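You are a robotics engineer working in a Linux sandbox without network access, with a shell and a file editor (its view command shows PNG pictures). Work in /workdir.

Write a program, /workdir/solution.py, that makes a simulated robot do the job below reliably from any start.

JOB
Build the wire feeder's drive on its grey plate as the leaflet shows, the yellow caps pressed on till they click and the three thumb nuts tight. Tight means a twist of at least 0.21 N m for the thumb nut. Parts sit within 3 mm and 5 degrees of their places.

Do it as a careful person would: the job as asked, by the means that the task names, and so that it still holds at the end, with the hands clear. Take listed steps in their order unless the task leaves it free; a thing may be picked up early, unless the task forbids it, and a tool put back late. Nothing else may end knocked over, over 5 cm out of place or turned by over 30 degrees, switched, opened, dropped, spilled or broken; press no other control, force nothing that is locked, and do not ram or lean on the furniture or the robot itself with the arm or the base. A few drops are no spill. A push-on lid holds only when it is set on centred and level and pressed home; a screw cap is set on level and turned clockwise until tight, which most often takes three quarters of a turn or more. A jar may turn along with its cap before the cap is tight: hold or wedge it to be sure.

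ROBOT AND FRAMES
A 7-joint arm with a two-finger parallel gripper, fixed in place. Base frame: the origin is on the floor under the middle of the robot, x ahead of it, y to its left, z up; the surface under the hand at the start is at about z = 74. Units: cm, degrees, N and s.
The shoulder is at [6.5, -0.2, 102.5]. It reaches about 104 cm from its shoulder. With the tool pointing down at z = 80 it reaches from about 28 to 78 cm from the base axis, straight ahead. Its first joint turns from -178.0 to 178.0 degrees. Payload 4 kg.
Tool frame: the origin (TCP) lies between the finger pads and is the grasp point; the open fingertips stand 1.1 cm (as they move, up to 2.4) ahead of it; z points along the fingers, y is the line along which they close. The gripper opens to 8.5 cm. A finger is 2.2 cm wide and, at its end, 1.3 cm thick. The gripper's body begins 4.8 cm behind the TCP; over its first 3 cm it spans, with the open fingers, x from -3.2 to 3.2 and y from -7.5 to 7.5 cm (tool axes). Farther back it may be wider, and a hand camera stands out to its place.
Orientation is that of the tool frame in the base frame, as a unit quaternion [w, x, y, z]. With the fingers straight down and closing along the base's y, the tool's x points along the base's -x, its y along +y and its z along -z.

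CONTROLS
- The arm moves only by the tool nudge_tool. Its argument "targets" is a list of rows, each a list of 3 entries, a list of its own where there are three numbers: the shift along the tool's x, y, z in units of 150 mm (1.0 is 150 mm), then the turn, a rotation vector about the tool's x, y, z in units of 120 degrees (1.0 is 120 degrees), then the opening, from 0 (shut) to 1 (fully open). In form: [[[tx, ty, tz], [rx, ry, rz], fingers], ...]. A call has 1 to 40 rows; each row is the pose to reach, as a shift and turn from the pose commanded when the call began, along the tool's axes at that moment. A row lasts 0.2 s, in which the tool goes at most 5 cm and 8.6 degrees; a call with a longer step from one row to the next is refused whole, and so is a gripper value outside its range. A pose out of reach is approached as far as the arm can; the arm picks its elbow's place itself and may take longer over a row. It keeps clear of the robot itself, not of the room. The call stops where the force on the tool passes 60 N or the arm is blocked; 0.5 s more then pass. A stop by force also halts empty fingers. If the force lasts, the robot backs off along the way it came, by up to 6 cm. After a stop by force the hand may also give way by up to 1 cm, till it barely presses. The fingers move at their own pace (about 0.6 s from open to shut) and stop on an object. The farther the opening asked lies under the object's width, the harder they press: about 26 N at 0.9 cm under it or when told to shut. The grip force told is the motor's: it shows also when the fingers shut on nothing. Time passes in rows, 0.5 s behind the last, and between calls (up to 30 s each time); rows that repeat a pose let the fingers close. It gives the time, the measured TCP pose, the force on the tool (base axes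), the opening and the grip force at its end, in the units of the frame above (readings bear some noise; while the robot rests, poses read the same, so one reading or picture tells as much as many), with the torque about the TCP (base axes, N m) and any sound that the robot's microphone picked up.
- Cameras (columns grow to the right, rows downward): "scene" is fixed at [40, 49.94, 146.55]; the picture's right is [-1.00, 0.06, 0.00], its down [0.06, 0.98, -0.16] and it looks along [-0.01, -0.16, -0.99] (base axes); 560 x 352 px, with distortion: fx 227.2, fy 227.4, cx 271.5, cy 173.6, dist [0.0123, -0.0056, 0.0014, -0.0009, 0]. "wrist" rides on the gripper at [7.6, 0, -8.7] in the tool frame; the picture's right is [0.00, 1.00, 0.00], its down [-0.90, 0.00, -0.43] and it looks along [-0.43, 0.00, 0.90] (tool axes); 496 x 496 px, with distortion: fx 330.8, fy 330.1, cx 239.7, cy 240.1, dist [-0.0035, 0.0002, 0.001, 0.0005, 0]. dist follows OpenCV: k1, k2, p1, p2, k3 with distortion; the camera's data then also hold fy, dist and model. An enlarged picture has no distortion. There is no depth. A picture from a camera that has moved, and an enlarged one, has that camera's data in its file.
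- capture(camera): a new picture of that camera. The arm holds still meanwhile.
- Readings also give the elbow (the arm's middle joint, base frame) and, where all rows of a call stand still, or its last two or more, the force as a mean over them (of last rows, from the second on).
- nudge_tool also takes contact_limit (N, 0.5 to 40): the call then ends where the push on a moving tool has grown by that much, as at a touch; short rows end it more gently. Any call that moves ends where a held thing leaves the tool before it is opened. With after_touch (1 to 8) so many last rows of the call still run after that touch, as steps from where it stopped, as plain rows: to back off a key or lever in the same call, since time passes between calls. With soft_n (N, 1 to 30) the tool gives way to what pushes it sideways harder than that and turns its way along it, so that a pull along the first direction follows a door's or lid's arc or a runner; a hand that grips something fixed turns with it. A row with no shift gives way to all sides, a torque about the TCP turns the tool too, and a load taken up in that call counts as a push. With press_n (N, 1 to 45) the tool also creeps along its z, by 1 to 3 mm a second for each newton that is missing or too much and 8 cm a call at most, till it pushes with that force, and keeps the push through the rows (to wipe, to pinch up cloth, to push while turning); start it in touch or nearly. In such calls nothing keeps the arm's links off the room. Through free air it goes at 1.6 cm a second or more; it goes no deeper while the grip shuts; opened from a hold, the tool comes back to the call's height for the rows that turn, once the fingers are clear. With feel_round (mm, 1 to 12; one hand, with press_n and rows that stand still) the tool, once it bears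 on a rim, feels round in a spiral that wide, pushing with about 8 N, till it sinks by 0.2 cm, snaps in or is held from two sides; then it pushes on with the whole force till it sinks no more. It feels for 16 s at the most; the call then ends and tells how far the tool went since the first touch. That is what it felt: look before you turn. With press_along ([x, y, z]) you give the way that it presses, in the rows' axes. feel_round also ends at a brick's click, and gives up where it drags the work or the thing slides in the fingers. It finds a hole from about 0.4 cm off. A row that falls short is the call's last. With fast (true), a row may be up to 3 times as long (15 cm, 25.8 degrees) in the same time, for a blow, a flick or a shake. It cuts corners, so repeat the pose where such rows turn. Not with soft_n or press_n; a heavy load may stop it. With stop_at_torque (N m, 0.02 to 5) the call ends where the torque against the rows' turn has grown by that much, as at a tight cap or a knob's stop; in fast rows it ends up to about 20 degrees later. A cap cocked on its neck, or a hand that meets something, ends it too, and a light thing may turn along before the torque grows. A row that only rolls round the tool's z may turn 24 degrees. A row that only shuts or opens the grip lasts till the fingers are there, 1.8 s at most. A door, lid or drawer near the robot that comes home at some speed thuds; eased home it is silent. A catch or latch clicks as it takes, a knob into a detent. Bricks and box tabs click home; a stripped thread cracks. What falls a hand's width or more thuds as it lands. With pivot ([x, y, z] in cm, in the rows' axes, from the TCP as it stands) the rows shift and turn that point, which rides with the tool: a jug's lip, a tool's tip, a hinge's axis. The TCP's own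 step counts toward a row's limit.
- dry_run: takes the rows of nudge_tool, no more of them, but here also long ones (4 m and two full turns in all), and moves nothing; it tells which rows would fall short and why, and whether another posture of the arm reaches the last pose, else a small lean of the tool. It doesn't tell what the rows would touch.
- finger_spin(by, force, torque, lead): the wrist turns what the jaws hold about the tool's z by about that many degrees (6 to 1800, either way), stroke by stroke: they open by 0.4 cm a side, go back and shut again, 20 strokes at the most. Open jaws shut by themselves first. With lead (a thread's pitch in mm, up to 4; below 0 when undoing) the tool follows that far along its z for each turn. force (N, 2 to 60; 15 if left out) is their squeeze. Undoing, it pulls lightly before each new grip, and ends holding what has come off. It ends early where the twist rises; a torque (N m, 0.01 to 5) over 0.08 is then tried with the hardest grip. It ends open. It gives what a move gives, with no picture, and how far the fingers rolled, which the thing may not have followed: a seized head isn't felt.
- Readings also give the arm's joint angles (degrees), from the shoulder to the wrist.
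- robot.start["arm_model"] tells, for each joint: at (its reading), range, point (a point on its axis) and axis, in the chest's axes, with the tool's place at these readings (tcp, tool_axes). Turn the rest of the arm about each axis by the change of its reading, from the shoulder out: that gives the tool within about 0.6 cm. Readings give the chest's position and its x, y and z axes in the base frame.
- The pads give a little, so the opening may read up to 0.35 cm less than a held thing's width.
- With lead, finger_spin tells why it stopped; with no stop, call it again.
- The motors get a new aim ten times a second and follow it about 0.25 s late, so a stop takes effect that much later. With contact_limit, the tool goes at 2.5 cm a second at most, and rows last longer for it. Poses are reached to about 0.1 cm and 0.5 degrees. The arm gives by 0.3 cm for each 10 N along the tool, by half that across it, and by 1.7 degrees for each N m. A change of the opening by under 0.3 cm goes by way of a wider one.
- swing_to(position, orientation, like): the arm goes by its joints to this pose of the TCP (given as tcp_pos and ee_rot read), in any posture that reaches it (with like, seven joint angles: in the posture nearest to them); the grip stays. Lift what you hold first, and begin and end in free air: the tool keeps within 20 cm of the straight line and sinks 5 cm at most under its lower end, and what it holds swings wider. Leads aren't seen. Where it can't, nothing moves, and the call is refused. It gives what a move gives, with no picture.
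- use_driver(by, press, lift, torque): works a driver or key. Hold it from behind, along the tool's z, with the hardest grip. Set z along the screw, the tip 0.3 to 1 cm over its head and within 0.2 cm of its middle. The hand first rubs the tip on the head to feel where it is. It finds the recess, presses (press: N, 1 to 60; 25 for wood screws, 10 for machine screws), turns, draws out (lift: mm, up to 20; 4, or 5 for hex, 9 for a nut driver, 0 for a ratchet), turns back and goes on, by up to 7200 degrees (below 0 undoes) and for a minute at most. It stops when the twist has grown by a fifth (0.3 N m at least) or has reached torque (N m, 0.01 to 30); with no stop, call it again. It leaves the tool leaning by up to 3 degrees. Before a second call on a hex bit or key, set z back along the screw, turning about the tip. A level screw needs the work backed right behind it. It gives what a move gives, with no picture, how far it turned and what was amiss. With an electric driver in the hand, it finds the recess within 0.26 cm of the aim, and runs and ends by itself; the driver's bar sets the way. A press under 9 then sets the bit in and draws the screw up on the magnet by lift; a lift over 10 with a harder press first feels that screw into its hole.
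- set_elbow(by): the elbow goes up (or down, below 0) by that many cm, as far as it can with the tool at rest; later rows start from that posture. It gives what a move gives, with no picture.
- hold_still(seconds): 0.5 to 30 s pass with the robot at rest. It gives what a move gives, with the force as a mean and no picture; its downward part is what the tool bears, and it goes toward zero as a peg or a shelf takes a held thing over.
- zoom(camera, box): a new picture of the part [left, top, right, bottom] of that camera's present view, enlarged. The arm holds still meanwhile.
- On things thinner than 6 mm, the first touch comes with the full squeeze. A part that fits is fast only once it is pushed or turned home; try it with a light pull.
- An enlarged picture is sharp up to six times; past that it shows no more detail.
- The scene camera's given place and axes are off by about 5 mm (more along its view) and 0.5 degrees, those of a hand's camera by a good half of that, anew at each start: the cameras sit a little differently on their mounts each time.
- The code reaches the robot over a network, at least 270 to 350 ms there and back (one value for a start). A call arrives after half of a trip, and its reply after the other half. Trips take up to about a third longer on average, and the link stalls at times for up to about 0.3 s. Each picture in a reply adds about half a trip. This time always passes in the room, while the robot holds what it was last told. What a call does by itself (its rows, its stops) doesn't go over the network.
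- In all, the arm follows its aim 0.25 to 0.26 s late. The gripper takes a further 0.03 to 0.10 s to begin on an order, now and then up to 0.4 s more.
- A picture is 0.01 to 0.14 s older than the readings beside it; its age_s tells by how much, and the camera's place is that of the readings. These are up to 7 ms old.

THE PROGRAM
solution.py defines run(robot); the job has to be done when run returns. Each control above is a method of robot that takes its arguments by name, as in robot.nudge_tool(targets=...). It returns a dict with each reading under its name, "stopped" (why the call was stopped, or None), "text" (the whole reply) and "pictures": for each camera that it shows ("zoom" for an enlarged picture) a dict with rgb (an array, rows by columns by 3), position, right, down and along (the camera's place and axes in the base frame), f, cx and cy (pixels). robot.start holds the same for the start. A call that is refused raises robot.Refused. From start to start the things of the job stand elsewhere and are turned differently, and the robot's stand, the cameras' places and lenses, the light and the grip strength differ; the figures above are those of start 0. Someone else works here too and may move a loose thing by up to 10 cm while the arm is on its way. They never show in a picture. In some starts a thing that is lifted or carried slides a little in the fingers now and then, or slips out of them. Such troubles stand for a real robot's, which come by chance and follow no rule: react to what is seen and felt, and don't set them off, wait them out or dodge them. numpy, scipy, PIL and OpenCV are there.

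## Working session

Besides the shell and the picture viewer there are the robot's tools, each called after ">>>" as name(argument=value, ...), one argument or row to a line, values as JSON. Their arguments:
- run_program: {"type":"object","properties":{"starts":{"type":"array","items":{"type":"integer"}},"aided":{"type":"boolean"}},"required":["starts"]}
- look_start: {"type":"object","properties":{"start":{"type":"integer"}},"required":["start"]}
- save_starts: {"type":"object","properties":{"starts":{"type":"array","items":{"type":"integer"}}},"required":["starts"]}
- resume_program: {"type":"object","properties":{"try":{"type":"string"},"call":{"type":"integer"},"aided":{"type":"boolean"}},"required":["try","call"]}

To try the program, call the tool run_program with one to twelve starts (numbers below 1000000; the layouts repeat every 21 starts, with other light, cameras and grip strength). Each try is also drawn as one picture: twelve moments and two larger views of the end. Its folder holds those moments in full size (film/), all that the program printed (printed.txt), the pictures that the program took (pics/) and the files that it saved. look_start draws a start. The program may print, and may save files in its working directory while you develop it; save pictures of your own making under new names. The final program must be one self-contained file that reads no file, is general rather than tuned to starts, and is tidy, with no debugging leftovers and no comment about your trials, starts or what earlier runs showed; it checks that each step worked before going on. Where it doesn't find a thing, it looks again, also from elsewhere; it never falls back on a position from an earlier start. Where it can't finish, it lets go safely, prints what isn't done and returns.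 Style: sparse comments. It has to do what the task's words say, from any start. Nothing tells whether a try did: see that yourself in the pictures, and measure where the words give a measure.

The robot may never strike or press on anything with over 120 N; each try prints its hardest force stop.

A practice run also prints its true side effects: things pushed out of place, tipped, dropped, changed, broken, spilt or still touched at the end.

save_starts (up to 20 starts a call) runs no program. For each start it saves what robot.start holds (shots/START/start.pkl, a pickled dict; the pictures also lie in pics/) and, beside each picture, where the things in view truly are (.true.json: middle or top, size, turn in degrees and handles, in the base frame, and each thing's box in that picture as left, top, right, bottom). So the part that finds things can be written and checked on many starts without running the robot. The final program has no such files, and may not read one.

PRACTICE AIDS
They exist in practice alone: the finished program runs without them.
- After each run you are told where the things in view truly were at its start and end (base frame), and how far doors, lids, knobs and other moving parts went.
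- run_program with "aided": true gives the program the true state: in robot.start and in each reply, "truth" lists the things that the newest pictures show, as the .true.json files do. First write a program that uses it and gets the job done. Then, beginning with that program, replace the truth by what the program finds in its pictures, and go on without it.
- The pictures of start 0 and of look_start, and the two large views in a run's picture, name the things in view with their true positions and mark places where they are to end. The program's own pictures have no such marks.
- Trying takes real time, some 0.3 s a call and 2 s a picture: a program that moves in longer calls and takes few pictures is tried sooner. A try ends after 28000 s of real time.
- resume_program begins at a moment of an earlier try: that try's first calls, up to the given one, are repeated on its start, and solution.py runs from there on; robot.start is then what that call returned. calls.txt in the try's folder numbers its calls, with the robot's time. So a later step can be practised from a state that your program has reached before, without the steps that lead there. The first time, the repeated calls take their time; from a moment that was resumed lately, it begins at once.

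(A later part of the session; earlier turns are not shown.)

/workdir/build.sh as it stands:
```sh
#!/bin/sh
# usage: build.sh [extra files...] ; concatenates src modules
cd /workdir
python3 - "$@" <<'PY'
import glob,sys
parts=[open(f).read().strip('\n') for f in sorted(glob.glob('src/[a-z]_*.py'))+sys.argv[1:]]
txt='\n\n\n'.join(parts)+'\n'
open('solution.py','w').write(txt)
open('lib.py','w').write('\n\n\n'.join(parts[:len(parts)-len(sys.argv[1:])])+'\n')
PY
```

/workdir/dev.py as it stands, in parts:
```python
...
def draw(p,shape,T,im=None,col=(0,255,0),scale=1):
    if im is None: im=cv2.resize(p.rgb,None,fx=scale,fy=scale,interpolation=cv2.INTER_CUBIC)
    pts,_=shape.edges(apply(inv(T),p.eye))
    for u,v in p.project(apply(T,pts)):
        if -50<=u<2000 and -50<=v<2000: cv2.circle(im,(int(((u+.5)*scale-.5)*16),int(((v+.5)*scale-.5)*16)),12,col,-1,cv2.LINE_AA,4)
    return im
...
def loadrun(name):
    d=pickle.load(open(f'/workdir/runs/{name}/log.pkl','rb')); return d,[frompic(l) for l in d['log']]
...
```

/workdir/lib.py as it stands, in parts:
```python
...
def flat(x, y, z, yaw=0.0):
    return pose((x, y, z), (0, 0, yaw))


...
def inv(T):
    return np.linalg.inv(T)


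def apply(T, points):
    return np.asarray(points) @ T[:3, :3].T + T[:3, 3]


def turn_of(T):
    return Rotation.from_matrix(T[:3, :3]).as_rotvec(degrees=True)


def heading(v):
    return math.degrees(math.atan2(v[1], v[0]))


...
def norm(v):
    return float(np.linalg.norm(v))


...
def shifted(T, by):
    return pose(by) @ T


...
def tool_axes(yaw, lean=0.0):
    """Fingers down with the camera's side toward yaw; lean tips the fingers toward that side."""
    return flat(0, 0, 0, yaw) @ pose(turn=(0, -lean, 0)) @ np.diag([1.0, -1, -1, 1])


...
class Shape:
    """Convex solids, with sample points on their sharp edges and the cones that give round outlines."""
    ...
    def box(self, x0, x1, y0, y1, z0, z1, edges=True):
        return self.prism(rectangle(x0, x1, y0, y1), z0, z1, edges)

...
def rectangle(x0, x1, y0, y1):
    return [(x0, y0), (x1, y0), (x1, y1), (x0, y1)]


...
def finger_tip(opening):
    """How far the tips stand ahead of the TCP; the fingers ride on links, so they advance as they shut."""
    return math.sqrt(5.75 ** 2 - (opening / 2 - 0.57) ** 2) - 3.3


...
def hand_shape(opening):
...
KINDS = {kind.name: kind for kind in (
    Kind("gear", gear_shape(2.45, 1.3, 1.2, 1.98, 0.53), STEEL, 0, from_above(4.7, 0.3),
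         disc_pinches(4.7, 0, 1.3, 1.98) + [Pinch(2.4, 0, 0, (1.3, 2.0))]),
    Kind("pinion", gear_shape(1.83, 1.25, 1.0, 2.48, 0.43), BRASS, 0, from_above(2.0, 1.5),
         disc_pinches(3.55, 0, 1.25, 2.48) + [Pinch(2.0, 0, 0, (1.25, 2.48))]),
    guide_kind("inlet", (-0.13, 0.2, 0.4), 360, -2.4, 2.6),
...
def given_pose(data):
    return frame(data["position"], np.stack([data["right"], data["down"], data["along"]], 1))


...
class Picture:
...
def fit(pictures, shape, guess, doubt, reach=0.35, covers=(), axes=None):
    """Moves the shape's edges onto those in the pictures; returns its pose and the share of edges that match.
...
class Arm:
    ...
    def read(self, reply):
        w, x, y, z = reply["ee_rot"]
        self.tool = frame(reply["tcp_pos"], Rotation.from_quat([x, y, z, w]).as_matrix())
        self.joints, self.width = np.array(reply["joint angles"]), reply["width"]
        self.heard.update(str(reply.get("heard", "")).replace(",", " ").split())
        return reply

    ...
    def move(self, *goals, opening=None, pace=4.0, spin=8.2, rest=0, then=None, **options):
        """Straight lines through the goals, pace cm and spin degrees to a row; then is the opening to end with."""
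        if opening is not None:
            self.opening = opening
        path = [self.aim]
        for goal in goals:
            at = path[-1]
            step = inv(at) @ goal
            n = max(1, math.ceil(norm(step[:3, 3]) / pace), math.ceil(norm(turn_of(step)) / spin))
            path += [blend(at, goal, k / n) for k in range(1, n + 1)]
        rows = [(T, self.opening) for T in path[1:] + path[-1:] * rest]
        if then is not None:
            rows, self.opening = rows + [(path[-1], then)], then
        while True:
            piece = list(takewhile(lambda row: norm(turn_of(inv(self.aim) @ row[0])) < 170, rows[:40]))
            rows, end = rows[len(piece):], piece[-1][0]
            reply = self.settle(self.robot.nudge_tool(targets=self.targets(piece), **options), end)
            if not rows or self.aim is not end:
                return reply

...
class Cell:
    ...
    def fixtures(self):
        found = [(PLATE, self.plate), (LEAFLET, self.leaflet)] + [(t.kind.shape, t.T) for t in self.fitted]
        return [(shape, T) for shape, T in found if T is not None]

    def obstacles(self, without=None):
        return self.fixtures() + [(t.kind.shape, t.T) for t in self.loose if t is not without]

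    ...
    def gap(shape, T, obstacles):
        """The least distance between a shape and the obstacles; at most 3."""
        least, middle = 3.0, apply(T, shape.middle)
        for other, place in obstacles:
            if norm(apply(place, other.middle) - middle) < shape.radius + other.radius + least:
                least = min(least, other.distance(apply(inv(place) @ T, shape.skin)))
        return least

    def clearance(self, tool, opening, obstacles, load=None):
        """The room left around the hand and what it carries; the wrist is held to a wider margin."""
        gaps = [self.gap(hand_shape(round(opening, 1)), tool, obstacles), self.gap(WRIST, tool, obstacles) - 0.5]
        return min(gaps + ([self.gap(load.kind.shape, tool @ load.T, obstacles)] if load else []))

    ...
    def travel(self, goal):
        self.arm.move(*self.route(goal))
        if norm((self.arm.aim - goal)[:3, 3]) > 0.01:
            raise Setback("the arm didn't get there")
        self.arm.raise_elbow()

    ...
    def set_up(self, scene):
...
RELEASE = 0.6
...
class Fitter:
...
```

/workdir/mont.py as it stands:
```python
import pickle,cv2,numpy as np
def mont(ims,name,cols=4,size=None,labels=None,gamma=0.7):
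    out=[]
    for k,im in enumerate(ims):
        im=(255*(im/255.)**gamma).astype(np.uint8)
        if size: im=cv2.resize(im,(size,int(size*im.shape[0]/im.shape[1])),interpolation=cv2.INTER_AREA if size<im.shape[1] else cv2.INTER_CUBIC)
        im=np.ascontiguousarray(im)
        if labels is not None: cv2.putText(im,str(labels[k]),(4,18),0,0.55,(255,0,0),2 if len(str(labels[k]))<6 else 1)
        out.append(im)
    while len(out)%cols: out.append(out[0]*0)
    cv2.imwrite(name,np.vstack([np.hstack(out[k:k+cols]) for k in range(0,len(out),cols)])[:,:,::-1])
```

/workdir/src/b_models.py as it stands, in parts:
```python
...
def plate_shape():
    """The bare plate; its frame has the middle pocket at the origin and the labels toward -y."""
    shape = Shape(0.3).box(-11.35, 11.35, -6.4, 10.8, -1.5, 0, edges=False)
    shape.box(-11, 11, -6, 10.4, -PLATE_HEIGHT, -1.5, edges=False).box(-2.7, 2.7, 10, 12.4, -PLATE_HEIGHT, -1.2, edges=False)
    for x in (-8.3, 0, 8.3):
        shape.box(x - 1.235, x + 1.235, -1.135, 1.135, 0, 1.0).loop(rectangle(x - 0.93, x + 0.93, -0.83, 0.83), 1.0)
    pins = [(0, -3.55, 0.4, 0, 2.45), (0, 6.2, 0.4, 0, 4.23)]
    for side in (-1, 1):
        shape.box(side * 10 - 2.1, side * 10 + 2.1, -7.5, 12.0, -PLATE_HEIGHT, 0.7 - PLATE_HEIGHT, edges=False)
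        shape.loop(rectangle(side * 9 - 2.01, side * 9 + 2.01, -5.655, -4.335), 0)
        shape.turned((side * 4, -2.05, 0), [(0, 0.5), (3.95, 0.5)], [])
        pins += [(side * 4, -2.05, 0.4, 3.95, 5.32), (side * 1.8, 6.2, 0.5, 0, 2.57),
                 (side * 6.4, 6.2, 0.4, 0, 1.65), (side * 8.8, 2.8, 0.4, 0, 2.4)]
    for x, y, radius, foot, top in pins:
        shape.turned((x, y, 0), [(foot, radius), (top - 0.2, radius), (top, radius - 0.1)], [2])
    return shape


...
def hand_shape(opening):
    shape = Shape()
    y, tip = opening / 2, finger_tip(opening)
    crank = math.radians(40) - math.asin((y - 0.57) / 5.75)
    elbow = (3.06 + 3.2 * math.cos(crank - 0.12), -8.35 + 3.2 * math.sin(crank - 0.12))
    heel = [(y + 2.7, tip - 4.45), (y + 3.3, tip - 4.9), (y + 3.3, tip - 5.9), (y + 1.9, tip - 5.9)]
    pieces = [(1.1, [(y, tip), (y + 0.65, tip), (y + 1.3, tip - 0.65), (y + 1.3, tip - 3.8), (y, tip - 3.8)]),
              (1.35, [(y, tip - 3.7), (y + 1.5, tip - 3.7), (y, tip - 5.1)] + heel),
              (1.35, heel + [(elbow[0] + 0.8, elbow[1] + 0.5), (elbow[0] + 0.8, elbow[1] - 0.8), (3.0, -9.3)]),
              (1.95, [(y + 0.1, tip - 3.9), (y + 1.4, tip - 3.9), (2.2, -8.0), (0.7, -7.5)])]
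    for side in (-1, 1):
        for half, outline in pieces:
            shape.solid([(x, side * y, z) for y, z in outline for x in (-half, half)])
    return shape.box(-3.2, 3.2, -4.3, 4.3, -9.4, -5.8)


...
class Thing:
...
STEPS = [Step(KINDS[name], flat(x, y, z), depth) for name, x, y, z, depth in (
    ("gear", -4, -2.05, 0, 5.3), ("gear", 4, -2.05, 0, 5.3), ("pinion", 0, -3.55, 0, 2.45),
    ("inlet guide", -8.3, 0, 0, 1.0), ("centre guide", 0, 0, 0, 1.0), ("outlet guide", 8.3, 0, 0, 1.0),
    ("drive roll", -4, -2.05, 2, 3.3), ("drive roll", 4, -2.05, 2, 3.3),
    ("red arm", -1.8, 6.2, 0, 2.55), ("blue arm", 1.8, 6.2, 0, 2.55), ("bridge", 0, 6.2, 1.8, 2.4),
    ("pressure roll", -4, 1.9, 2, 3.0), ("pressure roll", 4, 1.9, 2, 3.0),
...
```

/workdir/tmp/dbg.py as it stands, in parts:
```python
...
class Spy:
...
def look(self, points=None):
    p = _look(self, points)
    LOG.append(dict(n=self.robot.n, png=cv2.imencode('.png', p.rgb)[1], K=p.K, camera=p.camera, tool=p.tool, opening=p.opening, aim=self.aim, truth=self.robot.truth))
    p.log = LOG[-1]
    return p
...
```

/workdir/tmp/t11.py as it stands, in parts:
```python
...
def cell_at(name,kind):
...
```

View /workdir/tmp/a.png

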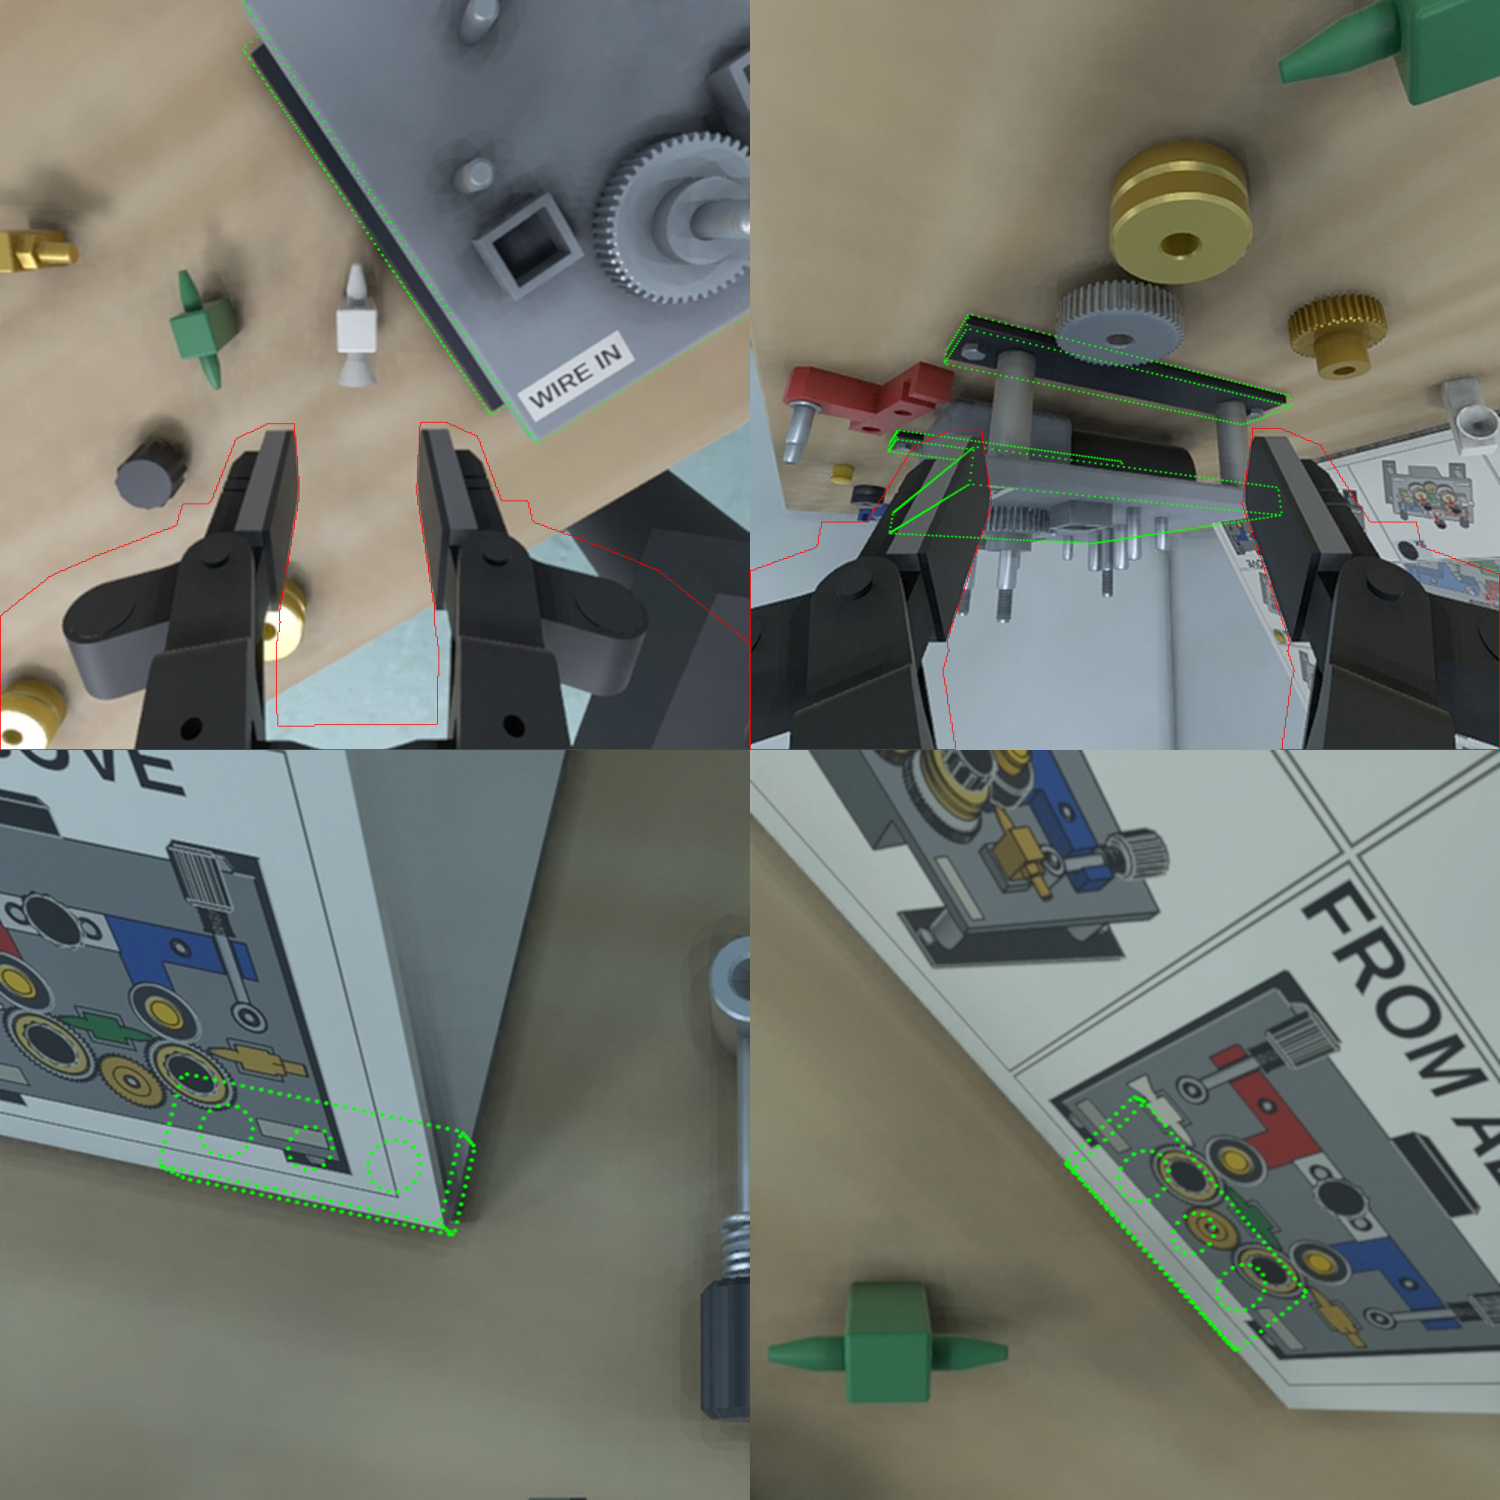

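```bash
cd /workdir && cat > tmp/exp_probe.py <<'EOF'
def run(robot):
    robot = Spy(robot)
    f = Fitter(robot); c = f.cell; arm = f.arm
    sc = robot.start['pictures']['scene']
    c.set_up(Picture(sc, given_pose(sc)))
    w = 3.2; tip = finger_tip(w); arm.opening = w
    for yaw, ds in ((90, [1.6 + d for d in (0.3, 0.9, 1.2, 1.45, 1.7, 2.0, 2.4, 2.8, 3.2, 3.5)]), (125, (2.8, 3.1, 3.4, 3.7, 4.0, 4.4, 4.8)), (180, (0.9, 1.2, 1.4, 1.7, 2.0, 2.3, 2.8))):
        for k, d in enumerate(ds):
            T = c.plate @ flat(-11.35 - d, 8.3, tip) @ tool_axes(yaw)
            if k == 0:
                c.travel(shifted(T, 9 * Z))
            arm.move(shifted(T, 1.5 * Z), pace=1); arm.move(shifted(T, 0.5 * Z), pace=0.3)
            r = arm.move(shifted(T, -6.3 * Z), contact_limit=2.5, pace=0.3)
            p = arm.look(); rel = inv(c.plate) @ p.tool
            model = next((z for z in np.arange(-0.5, 7, 0.05) if c.gap(hand_shape(w), shifted(p.tool, (tip - z - rel[2, 3]) * Z), c.fixtures()) < 0), 9)
            print(yaw, 'd', round(-11.35 - rel[0, 3], 2), 'depth', round(tip - rel[2, 3], 2), 'model', round(model, 2), bool(r['stopped']), 'gap', round(c.gap(hand_shape(w), p.tool, c.fixtures()), 2))
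            arm.move(shifted(T, 1.5 * Z), pace=2)
EOF
./build.sh tmp/dbg.py tmp/exp_probe.py
```

```text
(no output)
```

>>> run_program(
  starts=[7],
  aided=true,
)

```text
start 7: the program ran to its end; ended at 259 s after 142 calls; force stops 0; side effects: none; picture: runs/019_start7/film.png
truly, at the start (base frame, cm): brass pinion middle [41.2, 52.6, 75.3], turned -155.0 degrees; drive gear middle [3.8, 80.0, 75.0], turned -5.0 degrees; grooved drive roll middle [27.7, 87.6, 75.0], turned -170.0 degrees; drive gear middle [0.6, 58.8, 75.0], turned 167.0 degrees; grooved drive roll middle [8.1, 47.9, 75.0], turned 31.0 degrees; inlet guide middle [29.8, 24.1, 76.0], turned -167.0 degrees; centre guide middle [-6.5, 71.0, 76.0], turned -81.0 degrees; outlet guide middle [15.8, 67.5, 76.0], turned -68.0 degrees; pressure arm middle [44.4, 20.7, 76.5], turned -34.0 degrees; pressure roll middle [23.5, 34.5, 75.0], turned -161.0 degrees; tension lever middle [59.3, 34.4, 75.1], turned -54.0 degrees; pressure arm middle [79.1, 14.5, 76.5], turned -17.0 degrees; pressure roll middle [56.4, 21.0, 75.0], turned -180.0 degrees; tension lever middle [60.4, 9.9, 75.1], turned -129.0 degrees; pivot bridge middle [51.6, 38.2, 74.5], turned 176.0 degrees; retaining cap middle [55.6, 42.3, 74.8], turned -175.0 degrees
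truly, at the end (base frame, cm): brass pinion middle [41.2, 52.6, 75.3], turned -155.0 degrees; drive gear middle [3.8, 80.0, 75.0], turned -5.0 degrees; grooved drive roll middle [27.7, 87.6, 75.0], turned -170.0 degrees; drive gear middle [0.6, 58.8, 75.0], turned 167.0 degrees; grooved drive roll middle [8.1, 47.9, 75.0], turned 31.0 degrees; inlet guide middle [29.8, 24.1, 76.0], turned -167.0 degrees; centre guide middle [-6.5, 71.0, 76.0], turned -81.0 degrees; outlet guide middle [15.8, 67.5, 76.0], turned -68.0 degrees; pressure arm middle [44.4, 20.7, 76.5], turned -34.0 degrees; pressure roll middle [23.5, 34.5, 75.0], turned -161.0 degrees; pressure arm middle [79.1, 14.5, 76.5], turned -17.0 degrees; pivot bridge middle [51.6, 38.2, 74.5], turned 176.0 degrees; thumb nut middle [13.0, 61.6, 75.1], turned -113.0 degrees; thumb nut middle [29.6, 67.3, 75.1], turned 51.0 degrees; leaflet middle [52.9, 69.7, 87.3], turned -50.0 degrees
90 d 1.94 depth 0.08 model 0.05 True gap -0.08
90 d 2.52 depth 0.08 model 0.3 True gap 0.1
90 d 2.87 depth 0.38 model 0.65 True gap 0.14
90 d 2.98 depth 0.49 model 3.75 True gap 0.12
90 d 3.29 depth 3.4 model 3.9 True gap 0.31
90 d 3.63 depth 3.4 model 4.1 True gap 0.4
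90 d 4.01 depth 3.39 model 4.5 True gap 0.55
90 d 4.41 depth 3.39 model 4.6 True gap 0.71
90 d 4.79 depth 3.36 model 4.9 True gap 0.86
90 d 5.14 depth 3.37 model 5.65 True gap 1.07
125 d 2.8 depth 0.07 model 0.45 True gap 0.22
125 d 3.13 depth 0.52 model 3.75 True gap 0.13
125 d 3.38 depth 3.4 model 3.9 True gap 0.29
125 d 3.72 depth 3.47 model 4.05 True gap 0.34
125 d 3.98 depth 3.44 model 4.4 True gap 0.47
125 d 4.47 depth 3.6 model 4.75 True gap 0.61
125 d 4.75 depth 6.3 model 4.95 False gap -0.33
180 d 0.85 depth 0.07 model -0.0 True gap -0.08
180 d 1.22 depth 0.06 model 3.7 True gap 0.13
180 d 1.35 depth 3.86 model 3.7 True gap -0.01
180 d 1.75 depth 3.9 model 3.9 True gap -0.01
180 d 1.94 depth 4.01 model 3.9 True gap -0.01
180 d 2.29 depth 6.33 model 9 False gap 0.34
180 d 2.78 depth 6.33 model 9 False gap 0.83
```

```bash
cd /workdir && grep "contact_limit" runs/019_start7/debug.txt | sed 's/nudge_tool//; s/{[^}]*}//' | cut -c1-170 | sed -n 4,18p; ls runs/019_start7/ runs/019_start7/film; python3 - <<'EOF'
exec(open('/workdir/dev.py').read())
d=None
EOF
ls runs/019_start7/pics | tail -60 | head -8
```

```text
   [36 63.9]   tcp [27.36, 56.84, 82.92] F [0.0, -0.1, -0.4] w 3.17 q [70, 52, 1, 66, -1, 62, -24] STOP stopped in row 6: the force on the tool changed by as much as was 
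   [41 72.8]   tcp [27.15, 56.96, 80.02] F [-0.2, -0.7, 2.3] w 3.17 q [70, 54, 1, 68, -1, 59, -24] STOP stopped in row 15: the force on the tool changed by as much as was
   [46 82.1]   tcp [26.94, 57.29, 80.0] F [-0.4, 0.2, 0.4] w 3.17 q [70, 54, 1, 67, 0, 59, -25] STOP stopped in row 15: the force on the tool changed by as much as was as
   [51 91.2]   tcp [26.68, 57.53, 80.01] F [-0.1, 0.2, 1.2] w 3.17 q [70, 54, 0, 67, 0, 59, -25] STOP stopped in row 16: the force on the tool changed by as much as was a
   [56 100.3]   tcp [26.33, 57.76, 79.99] F [0.4, -1.1, 0.4] w 3.17 q [71, 54, 0, 66, 0, 59, -26] STOP stopped in row 15: the force on the tool changed by as much as was 
   [61 109.5]   tcp [26.11, 58.09, 80.04] F [0.0, 0.0, 1.0] w 3.17 q [71, 54, 0, 66, 0, 59, -26] STOP stopped in row 15: the force on the tool changed by as much as was a
   [66 118.8]   tcp [25.81, 58.27, 80.02] F [-0.1, -0.6, 0.4] w 3.17 q [71, 55, 0, 66, 0, 59, -26] STOP stopped in row 15: the force on the tool changed by as much as was
   [73 130.7]   tcp [27.51, 56.68, 83.32] F [-0.3, -0.5, 1.6] w 3.17 q [65, 52, -9, 66, 8, 63, 6] STOP stopped in row 4: the force on the tool changed by as much as was a
   [78 137.0]   tcp [27.32, 56.93, 82.9] F [-0.1, -0.4, 1.0] w 3.17 q [65, 52, -9, 66, 8, 63, 6] STOP stopped in row 6: the force on the tool changed by as much as was as
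   [83 145.9]   tcp [27.06, 57.0, 79.99] F [0.3, 0.5, 0.3] w 3.17 q [65, 54, -9, 68, 8, 58, 5] STOP stopped in row 15: the force on the tool changed by as much as was ask
   [88 155.1]   tcp [26.91, 57.36, 79.91] F [0.8, 0.4, 0.4] w 3.19 q [66, 55, -9, 67, 8, 59, 5] STOP stopped in row 16: the force on the tool changed by as much as was as
   [93 164.3]   tcp [26.65, 57.48, 79.96] F [0.2, 0.0, 0.4] w 3.16 q [66, 55, -9, 66, 9, 60, 4] STOP stopped in row 15: the force on the tool changed by as much as was as
   [98 173.8]   tcp [26.26, 57.86, 79.75] F [-1.1, 1.6, 0.2] w 3.12 q [66, 55, -9, 66, 9, 60, 4] STOP stopped in row 16: the force on the tool changed by as much as was a
   [103 184.7]   tcp [26.11, 58.01, 77.07] F [0.2, -0.6, 0.9] w 3.16 q [67, 57, -9, 66, 9, 57, 3]  
   [110 197.4]   tcp [28.94, 55.31, 83.32] F [0.7, -0.4, 1.1] w 3.16 q [57, 52, -22, 68, 20, 63, 55] STOP stopped in row 4: the force on the tool changed by as much as wa
runs/019_start7/:
calls.txt
debug.txt
film
film.png
pics
printed.txt
solution.py

runs/019_start7/film:
00_0s.png
01_20s.png
02_32s.png
03_51s.png
04_73s.png
05_91s.png
06_110s.png
07_135s.png
08_164s.png
09_196s.png
10_218s.png
11_259s.png
000_wrist.json
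000_wrist.png
004_zoom.json
004_zoom.png
008_zoom.json
008_zoom.png
012_zoom.json
012_zoom.png
```

```bash
cd /workdir
python3 - <<'EOF'
p='src/b_models.py'; s=open(p).read()
s=s.replace('''              (1.35, [(y, tip - 3.7), (y + 1.5, tip - 3.7), (y, tip - 5.1)] + heel),
''','''              (0.9, rectangle(y + 1.3, y + 3.55, tip - 5.9, tip - 3.35)),
              (1.35, [(y, tip - 3.8), (y + 1.5, tip - 3.8), (y, tip - 5.1)] + heel),
''')
s=s.replace("Shape(0.3).box(-11.35, 11.35, -6.4, 10.8, -1.5, 0, edges=False)","Shape(0.3).box(-11.5, 11.5, -6.55, 10.95, -1.5, 0, edges=False)")
open(p,'w').write(s)
EOF
./build.sh; cat > tmp/t12.py <<'EOF'
exec(open('/workdir/tmp/t11.py').read().split("if __name__")[0])
d,c,pl,step,th=cell_at('018_start9','gear'); c.loose=[]
for step in STEPS:
    out=[]
    gs=step.kind.grasps if step.kind.period else step.kind.grasps[:1]
    for g in gs:
        rs=[]
        for yaw in np.arange(0,360,step.kind.period or 10):
            tool=c.plate@step.place@flat(0,0,0,yaw)@g.hold
            rs.append((min(c.clearance(shifted(tool,k*Z),g.width+RELEASE,c.obstacles()) for k in (0,1.5,3.5)),round(heading((inv(c.plate)@tool)[:3,0]))))
        rs.sort(reverse=True); out.append([(round(float(r),2),h) for r,h in rs[:5] if r>-0.2])
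    print(step.kind.name,out)
    c.fitted.append(Thing(step.kind,c.plate@step.place))
EOF
python3 tmp/t12.py; grep -hE "^(short|FELT|placed|=== STEP (lever|nut))" runs/018_start*/debug.txt | awk '/STEP lever/{p=1;printf "\n"} /STEP nut/{p=0} /STEP/{next} p{printf "%s ", $0}' | grep -v "^short \[[^]]*\] placed" | cut -c1-260 | head -20
```

```text
gear [[(0.41, 20), (0.41, 180), (0.41, 10), (0.41, 0), (0.41, -10)]]
gear [[(0.41, 160), (0.41, -20), (0.41, 180), (0.41, 10), (0.41, 0)]]
pinion [[(0.46, 180), (0.46, 0), (0.23, 20), (0.23, 40), (0.23, 30)]]
inlet guide [[(0.57, 0)], [(0.57, 180)]]
centre guide [[(0.45, 180), (0.45, 0)], [(0.45, 0), (0.45, 180)]]
outlet guide [[(0.57, 0)], [(0.57, 180)]]
drive roll [[(0.3, 0), (0.3, 180), (0.17, 90), (0.17, -90), (0.17, 10)]]
drive roll [[(0.3, 180), (0.3, 0), (0.17, 90), (0.17, -90), (0.17, 170)]]
red arm [[(0.38, 0)], [(0.38, 180)]]
blue arm [[(0.38, 0)], [(0.38, 180)]]
bridge [[(0.3, 0), (0.3, 180)], [(0.3, 180), (0.3, 0)]]
pressure roll [[(0.42, 90), (0.22, 100), (-0.04, 110), (-0.06, 80), (-0.1, 70)]]
pressure roll [[(0.42, 90), (0.22, 80), (-0.04, 70), (-0.06, 100), (-0.1, 110)]]
cap [[(0.38, 160), (0.38, 80), (0.38, 70), (0.38, 20), (0.38, -20)]]
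cap [[(0.38, 160), (0.38, 80), (0.38, 70), (0.38, 20), (0.38, -20)]]
lever [[], [], [(-0.12, 110)], [], [], [(-0.1, -70)], [], [], [(0.07, 110)], [], [], [(0.07, -70)], [], [], [(0.07, 110)], [], [], [(0.07, -70)]]
lever [[(-0.12, 70)], [], [], [(-0.1, -110)], [], [], [(0.17, 70)], [], [], [(0.17, -110)], [], [], [(0.33, 70)], [], [], [(0.33, -110)], [], []]
nut [[(0.75, 80), (0.75, 70), (0.75, -120), (0.75, 130), (0.75, 120)]]
nut [[(0.75, 80), (0.75, 70), (0.75, -120), (0.75, 130), (0.75, 120)]]
nut [[(0.75, 0), (0.75, 180), (0.73, 160), (0.73, 80), (0.73, 70)]]

short [-0.006  0.032  1.052] FELT [-0.006  0.132  0.032] placed [ 0.024  0.005 -0.068] [ 0.582 -0.503  1.642] 0.85 
short [0.016 0.029 1.022] FELT [ 0.056 -0.081 -0.048] placed [ 0.01  -0.024 -0.054] [-0.543  0.046  0.886] 0.74 
short [ 0.052 -0.019  1.01 ] FELT [0.042 0.141 0.01 ] placed [ 0.035 -0.001  0.216] [-0.977 -0.671  1.399] 0.83 
short [0.012 0.001 1.059] FELT [ 0.032 -0.029  0.449] short [ 0.009 -0.006  0.95 ] FELT [ 0.049 -0.036  0.4  ] short [0.039 0.001 0.915] FELT [ 0.069 -0.049  0.005] placed [ 0.032 -0.002 -0.043] [-0.52   0.148  1.074] 0.73 
short [-0.043  0.053  1.058] FELT [-0.023  0.173 -0.012] placed [0.013 0.016 0.268] [-0.89  -0.192  1.162] 0.87 
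short [0.018 0.076 1.064] FELT [-0.002 -0.004  0.004] placed [-0.047  0.009 -0.101] [ 0.12  -0.518 -2.73 ] 0.75 
short [0.043 0.051 1.261] FELT [ 0.083 -0.019  0.211] short [ 0.004 -0.019  1.068] FELT [ 0.024 -0.049  0.168] placed [ 0.037 -0.036 -0.077] [-0.288  0.067  0.998] 0.72 
short [ 0.007 -0.016  1.065] FELT [-0.043  0.054 -0.015] placed [-0.013 -0.035 -0.098] [ 0.343 -0.437 -2.755] 0.85 
short [0.012 0.05  0.858] FELT [-0.028  0.12  -0.032] placed [ 0.019 -0.058 -0.084] [-0.175 -0.467  0.868] 0.89 
short [ 0.028 -0.019  1.092] FELT [ 0.018 -0.009 -0.038] placed [ 0.056 -0.002 -0.061] [-0.215  0.037  2.837] 0.85 
short [0.05  0.058 0.902] FELT [ 0.08   0.048 -0.038] placed [ 0.023  0.026 -0.041] [ 0.629 -0.525  1.146] 0.82 
short [ 0.004 -0.01   1.107] FELT [ 0.074 -0.06  -0.053] placed [ 0.034  0.014 -0.044] [0.679 0.195 2.4  ] 0.93 
```

```bash
cd /workdir && python3 - <<'EOF'
exec(open('/workdir/dev.py').read())
ims=[];lab=[]
for s in (10,14,13,16):
    d,pics=loadrun(f'018_start{s}')
    L=[p for p in pics if p.l.get('kind')=='lever']
    idx=[i for i,p in enumerate(L) if p.l.get('placed')]
    for i in idx:
        off=inv(L[i].l['guess'])@L[i].l['T']
        if s in(10,14) and off[2,3]<0.15: continue
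        if s in(13,16) and i==idx[0]: continue
        for p in (L[i-1],L[i]):
            im=draw(p,KINDS['lever'].shape,p.l['T'],scale=1.5)
            for st in STEPS[8:10]: im=draw(p,st.kind.shape,d['plate']@st.place,im,(255,255,0),1.5)
            ims.append(im); lab.append(f'{s} {p.l["n"]}')
mont(ims,'tmp/a.png',cols=4,size=480,labels=lab,gamma=.8)
EOF
```

```text
(no output)
```

View /workdir/tmp/a.png

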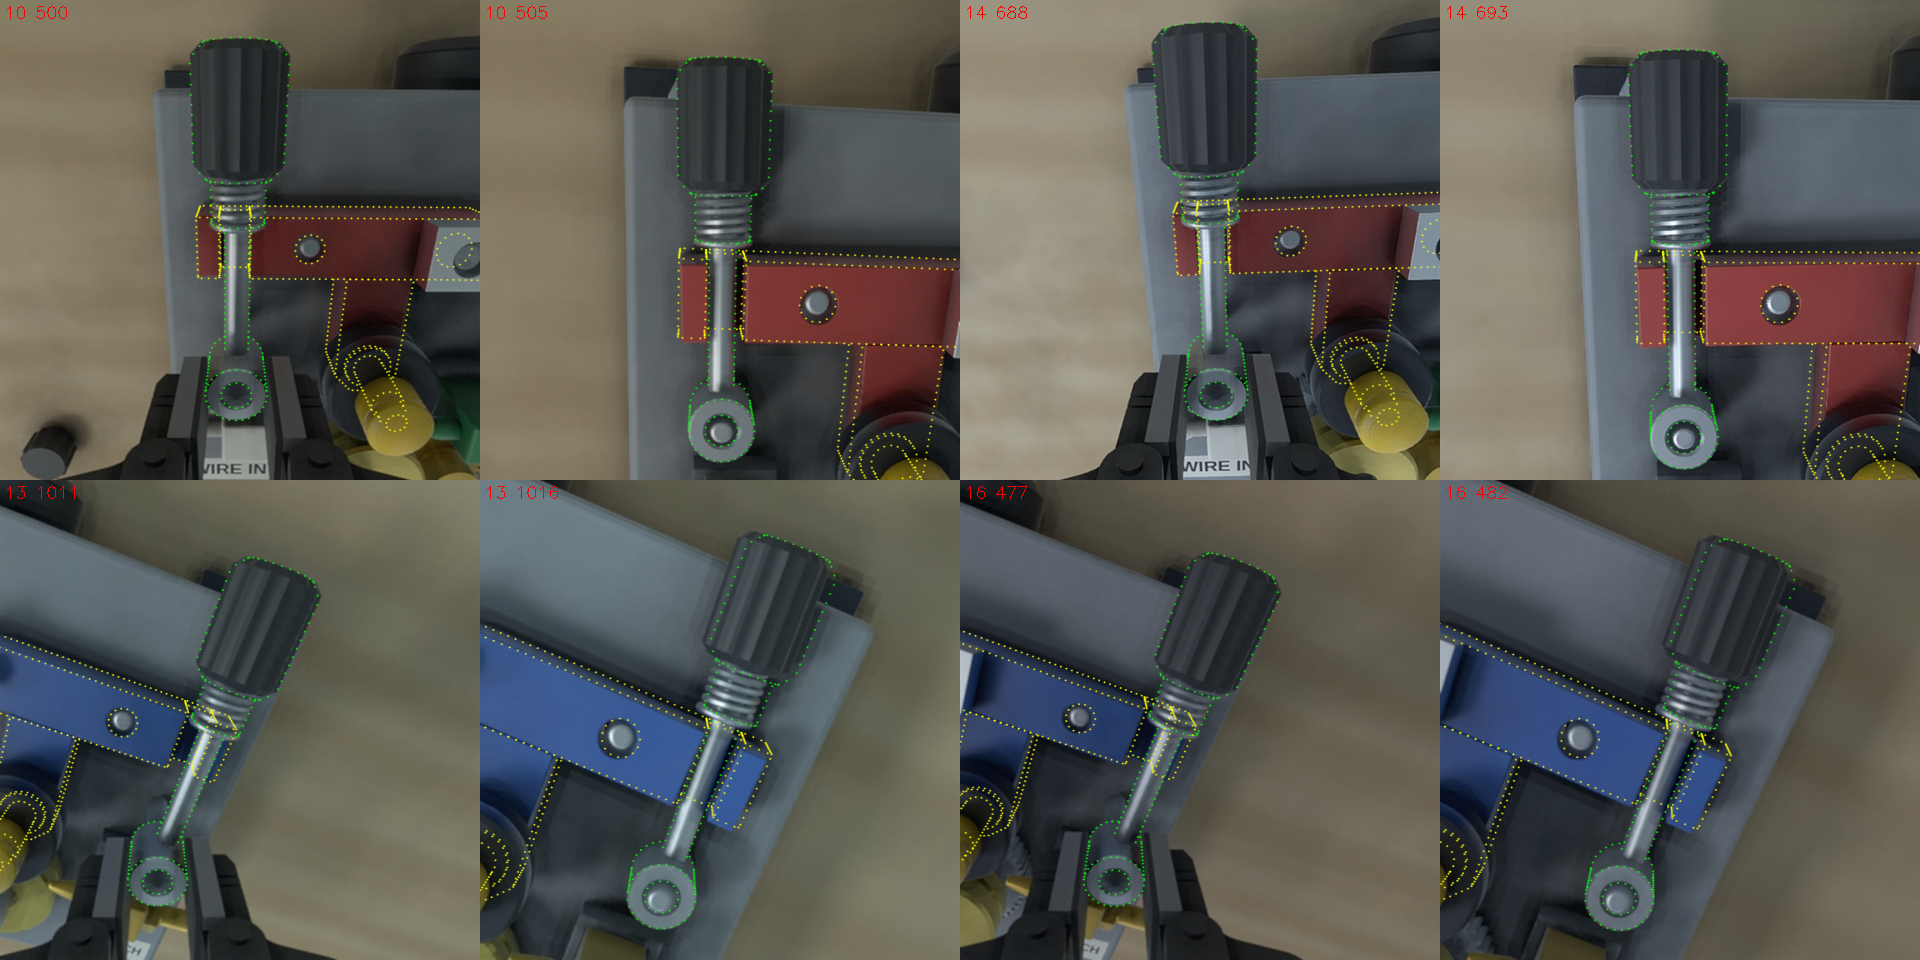

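```bash
cd /workdir && python3 - <<'EOF'
exec(open('/workdir/dev.py').read())
import re,glob
for name in ['017_start7','017_start4']+[f'018_start{s}' for s in (0,4,5,9,10,11,13,14,16,18)]:
    d,pics=loadrun(name); P=d['plate']
    shorts=[l for l in open(f'runs/{name}/debug.txt').read().split('=== STEP') if l.startswith(' lever')]
    L=[p for p in pics if p.l.get('kind')=='lever']
    idx=[i for i,p in enumerate(L) if p.l.get('placed')]
    for i,txt in zip(idx,shorts):
        p=L[i-1]; T=inv(P)@p.tool; Q=inv(P)@p.l['T']; side=int(np.sign(Q[0,3]))
        tr=[t for t in p.l['truth'] if t['name']=='tension lever']
        tr=min(tr,key=lambda t:norm(np.array(t['centre'])-apply(p.l['T'],(0,4,1.1))))
        free,m=fit([p],KINDS['lever'].shape,p.l['T'],(0.3,0.05,0.3,0.5,4,2),0.2,[p.hand],p.tool[:3,:3])
        A=STEPS[8 if side<0 else 9]; At,m2=fit([L[i]],A.kind.shape,P@A.place,(0.2,0.2,0.01,0.01,0.01,2),0.2,[L[i].hand,(KINDS['lever'].shape,L[i].l['T'])]); Ao=inv(P@A.place)@At
        print(name[4:],side,'head',round(heading(T[:3,0])),'tips',round(T[2,3]-Q[2,3]-2.44,1),'short',[x.split()[-1] for x in re.findall(r'short \[(.*?)\]',txt)],'turn',turn_of(Q).round(1),'free',turn_of(inv(P)@free).round(1),'tilt',tr['tilt'],'slot',(apply(Ao,(side*7,0,0))-(side*7,0,0))[:2].round(2))
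EOF
```

```text
start7 -1 head 90 tips 1.3 short ['0.955'] turn [ 0.3  0.2 -0.3] free [ 0.7  0.1 -0.2] tilt 1 slot [ 0.05 -0.08]
start7 1 head 70 tips 1.3 short ['-0.039'] turn [ 0.1 -0.2  0.1] free [ 0.3 -0.2  0.1] tilt 0 slot [ 0.   -0.02]
start4 -1 head 109 tips 1.5 short ['-0.052'] turn [-0.4 -0.3 -0. ] free [-0.2 -0.2  0. ] tilt 1 slot [-0.02 -0.04]
start0 -1 head 90 tips 1.3 short ['1.052'] turn [-0.1  0.  -0.3] free [ 0.7  0.1 -0.2] tilt 1 slot [ 0.03 -0.12]
start0 1 head 110 tips 1.4 short ['1.022'] turn [0.2 0.3 0.1] free [ 0.6 -0.   0.1] tilt 0 slot [-0.09 -0.12]
start4 -1 head 89 tips 1.5 short ['0.858'] turn [ 0.3 -0.2  0.1] free [ 0.7 -0.3  0.1] tilt 1 slot [ 0.06 -0.14]
start4 1 head 110 tips 1.3 short ['1.092'] turn [-0.1  0.2  0.1] free [0.2 0.1 0.2] tilt 1 slot [-0.06 -0.11]
start5 -1 head 91 tips 1.2 short ['0.902'] turn [0.3 0.1 0. ] free [0.5 0.  0. ] tilt 0 slot [ 0.04 -0.07]
start5 1 head 111 tips 1.3 short ['1.107'] turn [ 0.3 -0.1  0.1] free [ 0.4 -0.2  0.1] tilt 0 slot [-0.08 -0.13]
start9 -1 head 90 tips 1.0 short ['0.007'] turn [ 0.  -0.  -0.2] free [ 0.3 -0.1 -0.3] tilt 0 slot [-0.02 -0.05]
start9 1 head 91 tips 0.9 short ['0.126'] turn [ 0.2 -0.   0.3] free [ 0.3 -0.2  0.3] tilt 0 slot [-0.05 -0.11]
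start10 -1 head 90 tips 1.4 short ['1.01'] turn [-0.1 -0.1 -0.1] free [ 0.5 -0.2 -0.1] tilt 0 slot [ 0.04 -0.12]
start10 1 head 69 tips 1.3 short ['-0.032'] turn [-0.1  0.1  0.1] free [ 0.4  0.1 -0.1] tilt 0 slot [-0.01 -0.09]
start11 -1 head 111 tips 1.2 short ['-0.004'] turn [0.1 0.  0.2] free [0.4 0.1 0.3] tilt 0 slot [-0.03 -0.03]
start11 1 head 69 tips 1.3 short ['0.005'] turn [ 0.  -0.  -0.2] free [ 0.5 -0.  -0.4] tilt 0 slot [ 0.01 -0.04]
start13 -1 head 110 tips 1.2 short ['0.027'] turn [-0.1 -0.1  0.2] free [ 0.6 -0.3  0.4] tilt 0 slot [ 0.06 -0.01]
start13 1 head 110 tips 1.3 short ['1.059', '0.95', '0.915'] turn [ 0.  -0.3  0.1] free [ 0.  -0.6  0.1] tilt 0 slot [-0.08 -0.12]
start14 -1 head 88 tips 1.3 short ['1.058'] turn [ 0.7 -0.1 -0.1] free [ 1.2 -0.3 -0.2] tilt 1 slot [ 0.04 -0.12]
start14 1 head 69 tips 1.2 short ['-0.019'] turn [ 0.1 -0.1 -0.4] free [ 0.6 -0.4 -0.5] tilt 0 slot [ 0.04 -0.09]
start16 -1 head 70 tips 1.3 short ['1.064'] turn [ 0.3 -0.  -0.3] free [-0.8  0.1 -0. ] tilt 1 slot [ 0.05 -0.11]
start16 1 head 109 tips 1.2 short ['1.261', '1.068'] turn [-0.4 -0.3 -0.1] free [1.2 0.4 0.5] tilt 0 slot [-0.07 -0.15]
start18 -1 head 70 tips 1.4 short ['1.065'] turn [ 0.3  0.1 -0.3] free [ 0.8 -0.2 -0.5] tilt 0 slot [ 0.09 -0.18]
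start18 1 head 69 tips 1.4 short ['-0.037'] turn [-0.1 -0.2  0. ] free [ 0.4 -0.1 -0.1] tilt 0 slot [0.02 0.04]
```

```bash
cd /workdir && for s in 4 9 13 14 18; do grep -B8 -E "SETBACK (no room for the hand|the (drive|pressure) roll has shifted)" runs/018_start$s/debug.txt | grep -E "^(grasp|close|width|first|off|SLID|SETBACK)" | cut -c1-160 | sed "s/^/$s: /"; done; python3 - <<'EOF'
exec(open('/workdir/dev.py').read())
import re
ims=[];lab=[]
for s,what in ((9,'no room for the hand to fit the pressure'),(18,'no room for the hand to fit the pressure'),(18,'drive roll has shifted'),(13,'pressure roll has shifted')):
    L=open(f'runs/018_start{s}/debug.txt').read().split('\n'); i=next(i for i,l in enumerate(L) if what in l)
    n=next(int(re.match(r'   \[(\d+)',l).group(1)) for l in L[i::-1] if l.startswith('   ['))
    d,pics=loadrun(f'018_start{s}'); c=[p for p in pics if p.l['n']<=n+1 and 'kind' in p.l][-1]
    ims.append(draw(c,KINDS[c.l['kind']].shape,c.l['T'],scale=1.5)); lab.append(f'{s} {c.l["n"]}')
mont(ims,'tmp/a.png',cols=4,size=480,labels=lab,gamma=.6)
EOF
```

```text
4: close look [ 0.087  0.047 -0.   ] [-0.  0.  0.] 0.87
4: width 3.59 3.55
4: first [ 0.042 -0.003  0.025] 0.5 free [-0.145  0.021  0.141] [-0.276 -1.07  -0.   ] 0.68
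4: SETBACK no room for the hand to fit the pressure roll
4: close look [ 0.001 -0.001 -0.   ] [-0.    -0.    -0.108] 0.9
4: width 1.77 1.8
4: first [0.072 0.004 0.003] 0.83 free [-0.061  0.005  0.041] [-0.039 -0.885 -0.054] 0.87
4: SETBACK no room for the hand to fit the lever
9: close look [ 0.001  0.098 -0.   ] [0. 0. 0.] 0.96
9: width 3.53 3.55
9: first [ 0.054 -0.043  0.015] 0.64 free [-0.142  0.016  0.136] [-0.269 -0.776 -0.   ] 0.72
9: SETBACK no room for the hand to fit the pressure roll
13: grasp pressure roll [30.479 36.568 74.038] 0 [0. 0. 1.] 3.55 5.15 [ 56.871  43.039  76.885  -4.52   -8.92  -26.871]
13: close look [ 0.038  0.047 -0.   ] [-0. -0.  0.] 0.91
13: width 3.61 3.55
13: first [ 0.036 -0.043 -0.006] 0.24 free [ 0.101  0.008 -0.051] [-0.482  2.143  0.002] 0.28
13: SETBACK the pressure roll has shifted in the fingers
13: close look [ 0.062  0.063 -0.   ] [-0.  0. -0.] 0.94
13: width 3.6 3.55
13: first [ 0.074 -0.021  0.02 ] 0.65 free [-0.145  0.011  0.142] [-0.065 -0.928  0.   ] 0.72
13: SETBACK no room for the hand to fit the pressure roll
14: close look [ 0.087  0.014 -0.   ] [-0.  0.  0.] 0.95
14: width 3.6 3.55
14: first [0.053 0.021 0.021] 0.62 free [-0.123 -0.014  0.121] [ 0.226 -0.703 -0.   ] 0.76
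14: SETBACK no room for the hand to fit the pressure roll
18: grasp drive roll [24.065 35.366 73.989] 0 [0. 0. 1.] 4.0 5.6 [ 62.955  39.732  77.559   0.001  -0.    -17.955]
18: close look [ 0.026  0.059 -0.   ] [ 0. -0.  0.] 0.94
18: width 3.95 4.0
18: first [ 0.083  0.006 -0.   ] 0.15 free [ 0.269  0.008 -0.288] [ 0.02   1.053 -0.   ] 0.17
18: SETBACK the drive roll has shifted in the fingers
18: close look [ 0.052  0.098 -0.   ] [-0.  0. -0.] 0.94
18: width 3.58 3.55
18: first [0.09  0.012 0.021] 0.59 free [-0.159  0.002  0.153] [-0.009 -1.315 -0.   ] 0.72
18: SETBACK no room for the hand to fit the pressure roll
18: close look [-0.05   0.045 -0.   ] [-0.  0.  0.] 0.96
18: width 3.59 3.55
18: first [0.085 0.022 0.023] 0.59 free [-0.143 -0.01   0.146] [ 0.157 -0.534 -0.   ] 0.78
18: SETBACK no room for the hand to fit the pressure roll
18: close look [ 0.067  0.102 -0.   ] [-0.  0.  0.] 0.94
18: width 3.61 3.55
18: first [0.059 0.023 0.012] 0.65 free [-0.133 -0.011  0.132] [ 0.073 -0.773  0.   ] 0.73
18: SETBACK no room for the hand to fit the pressure roll
```

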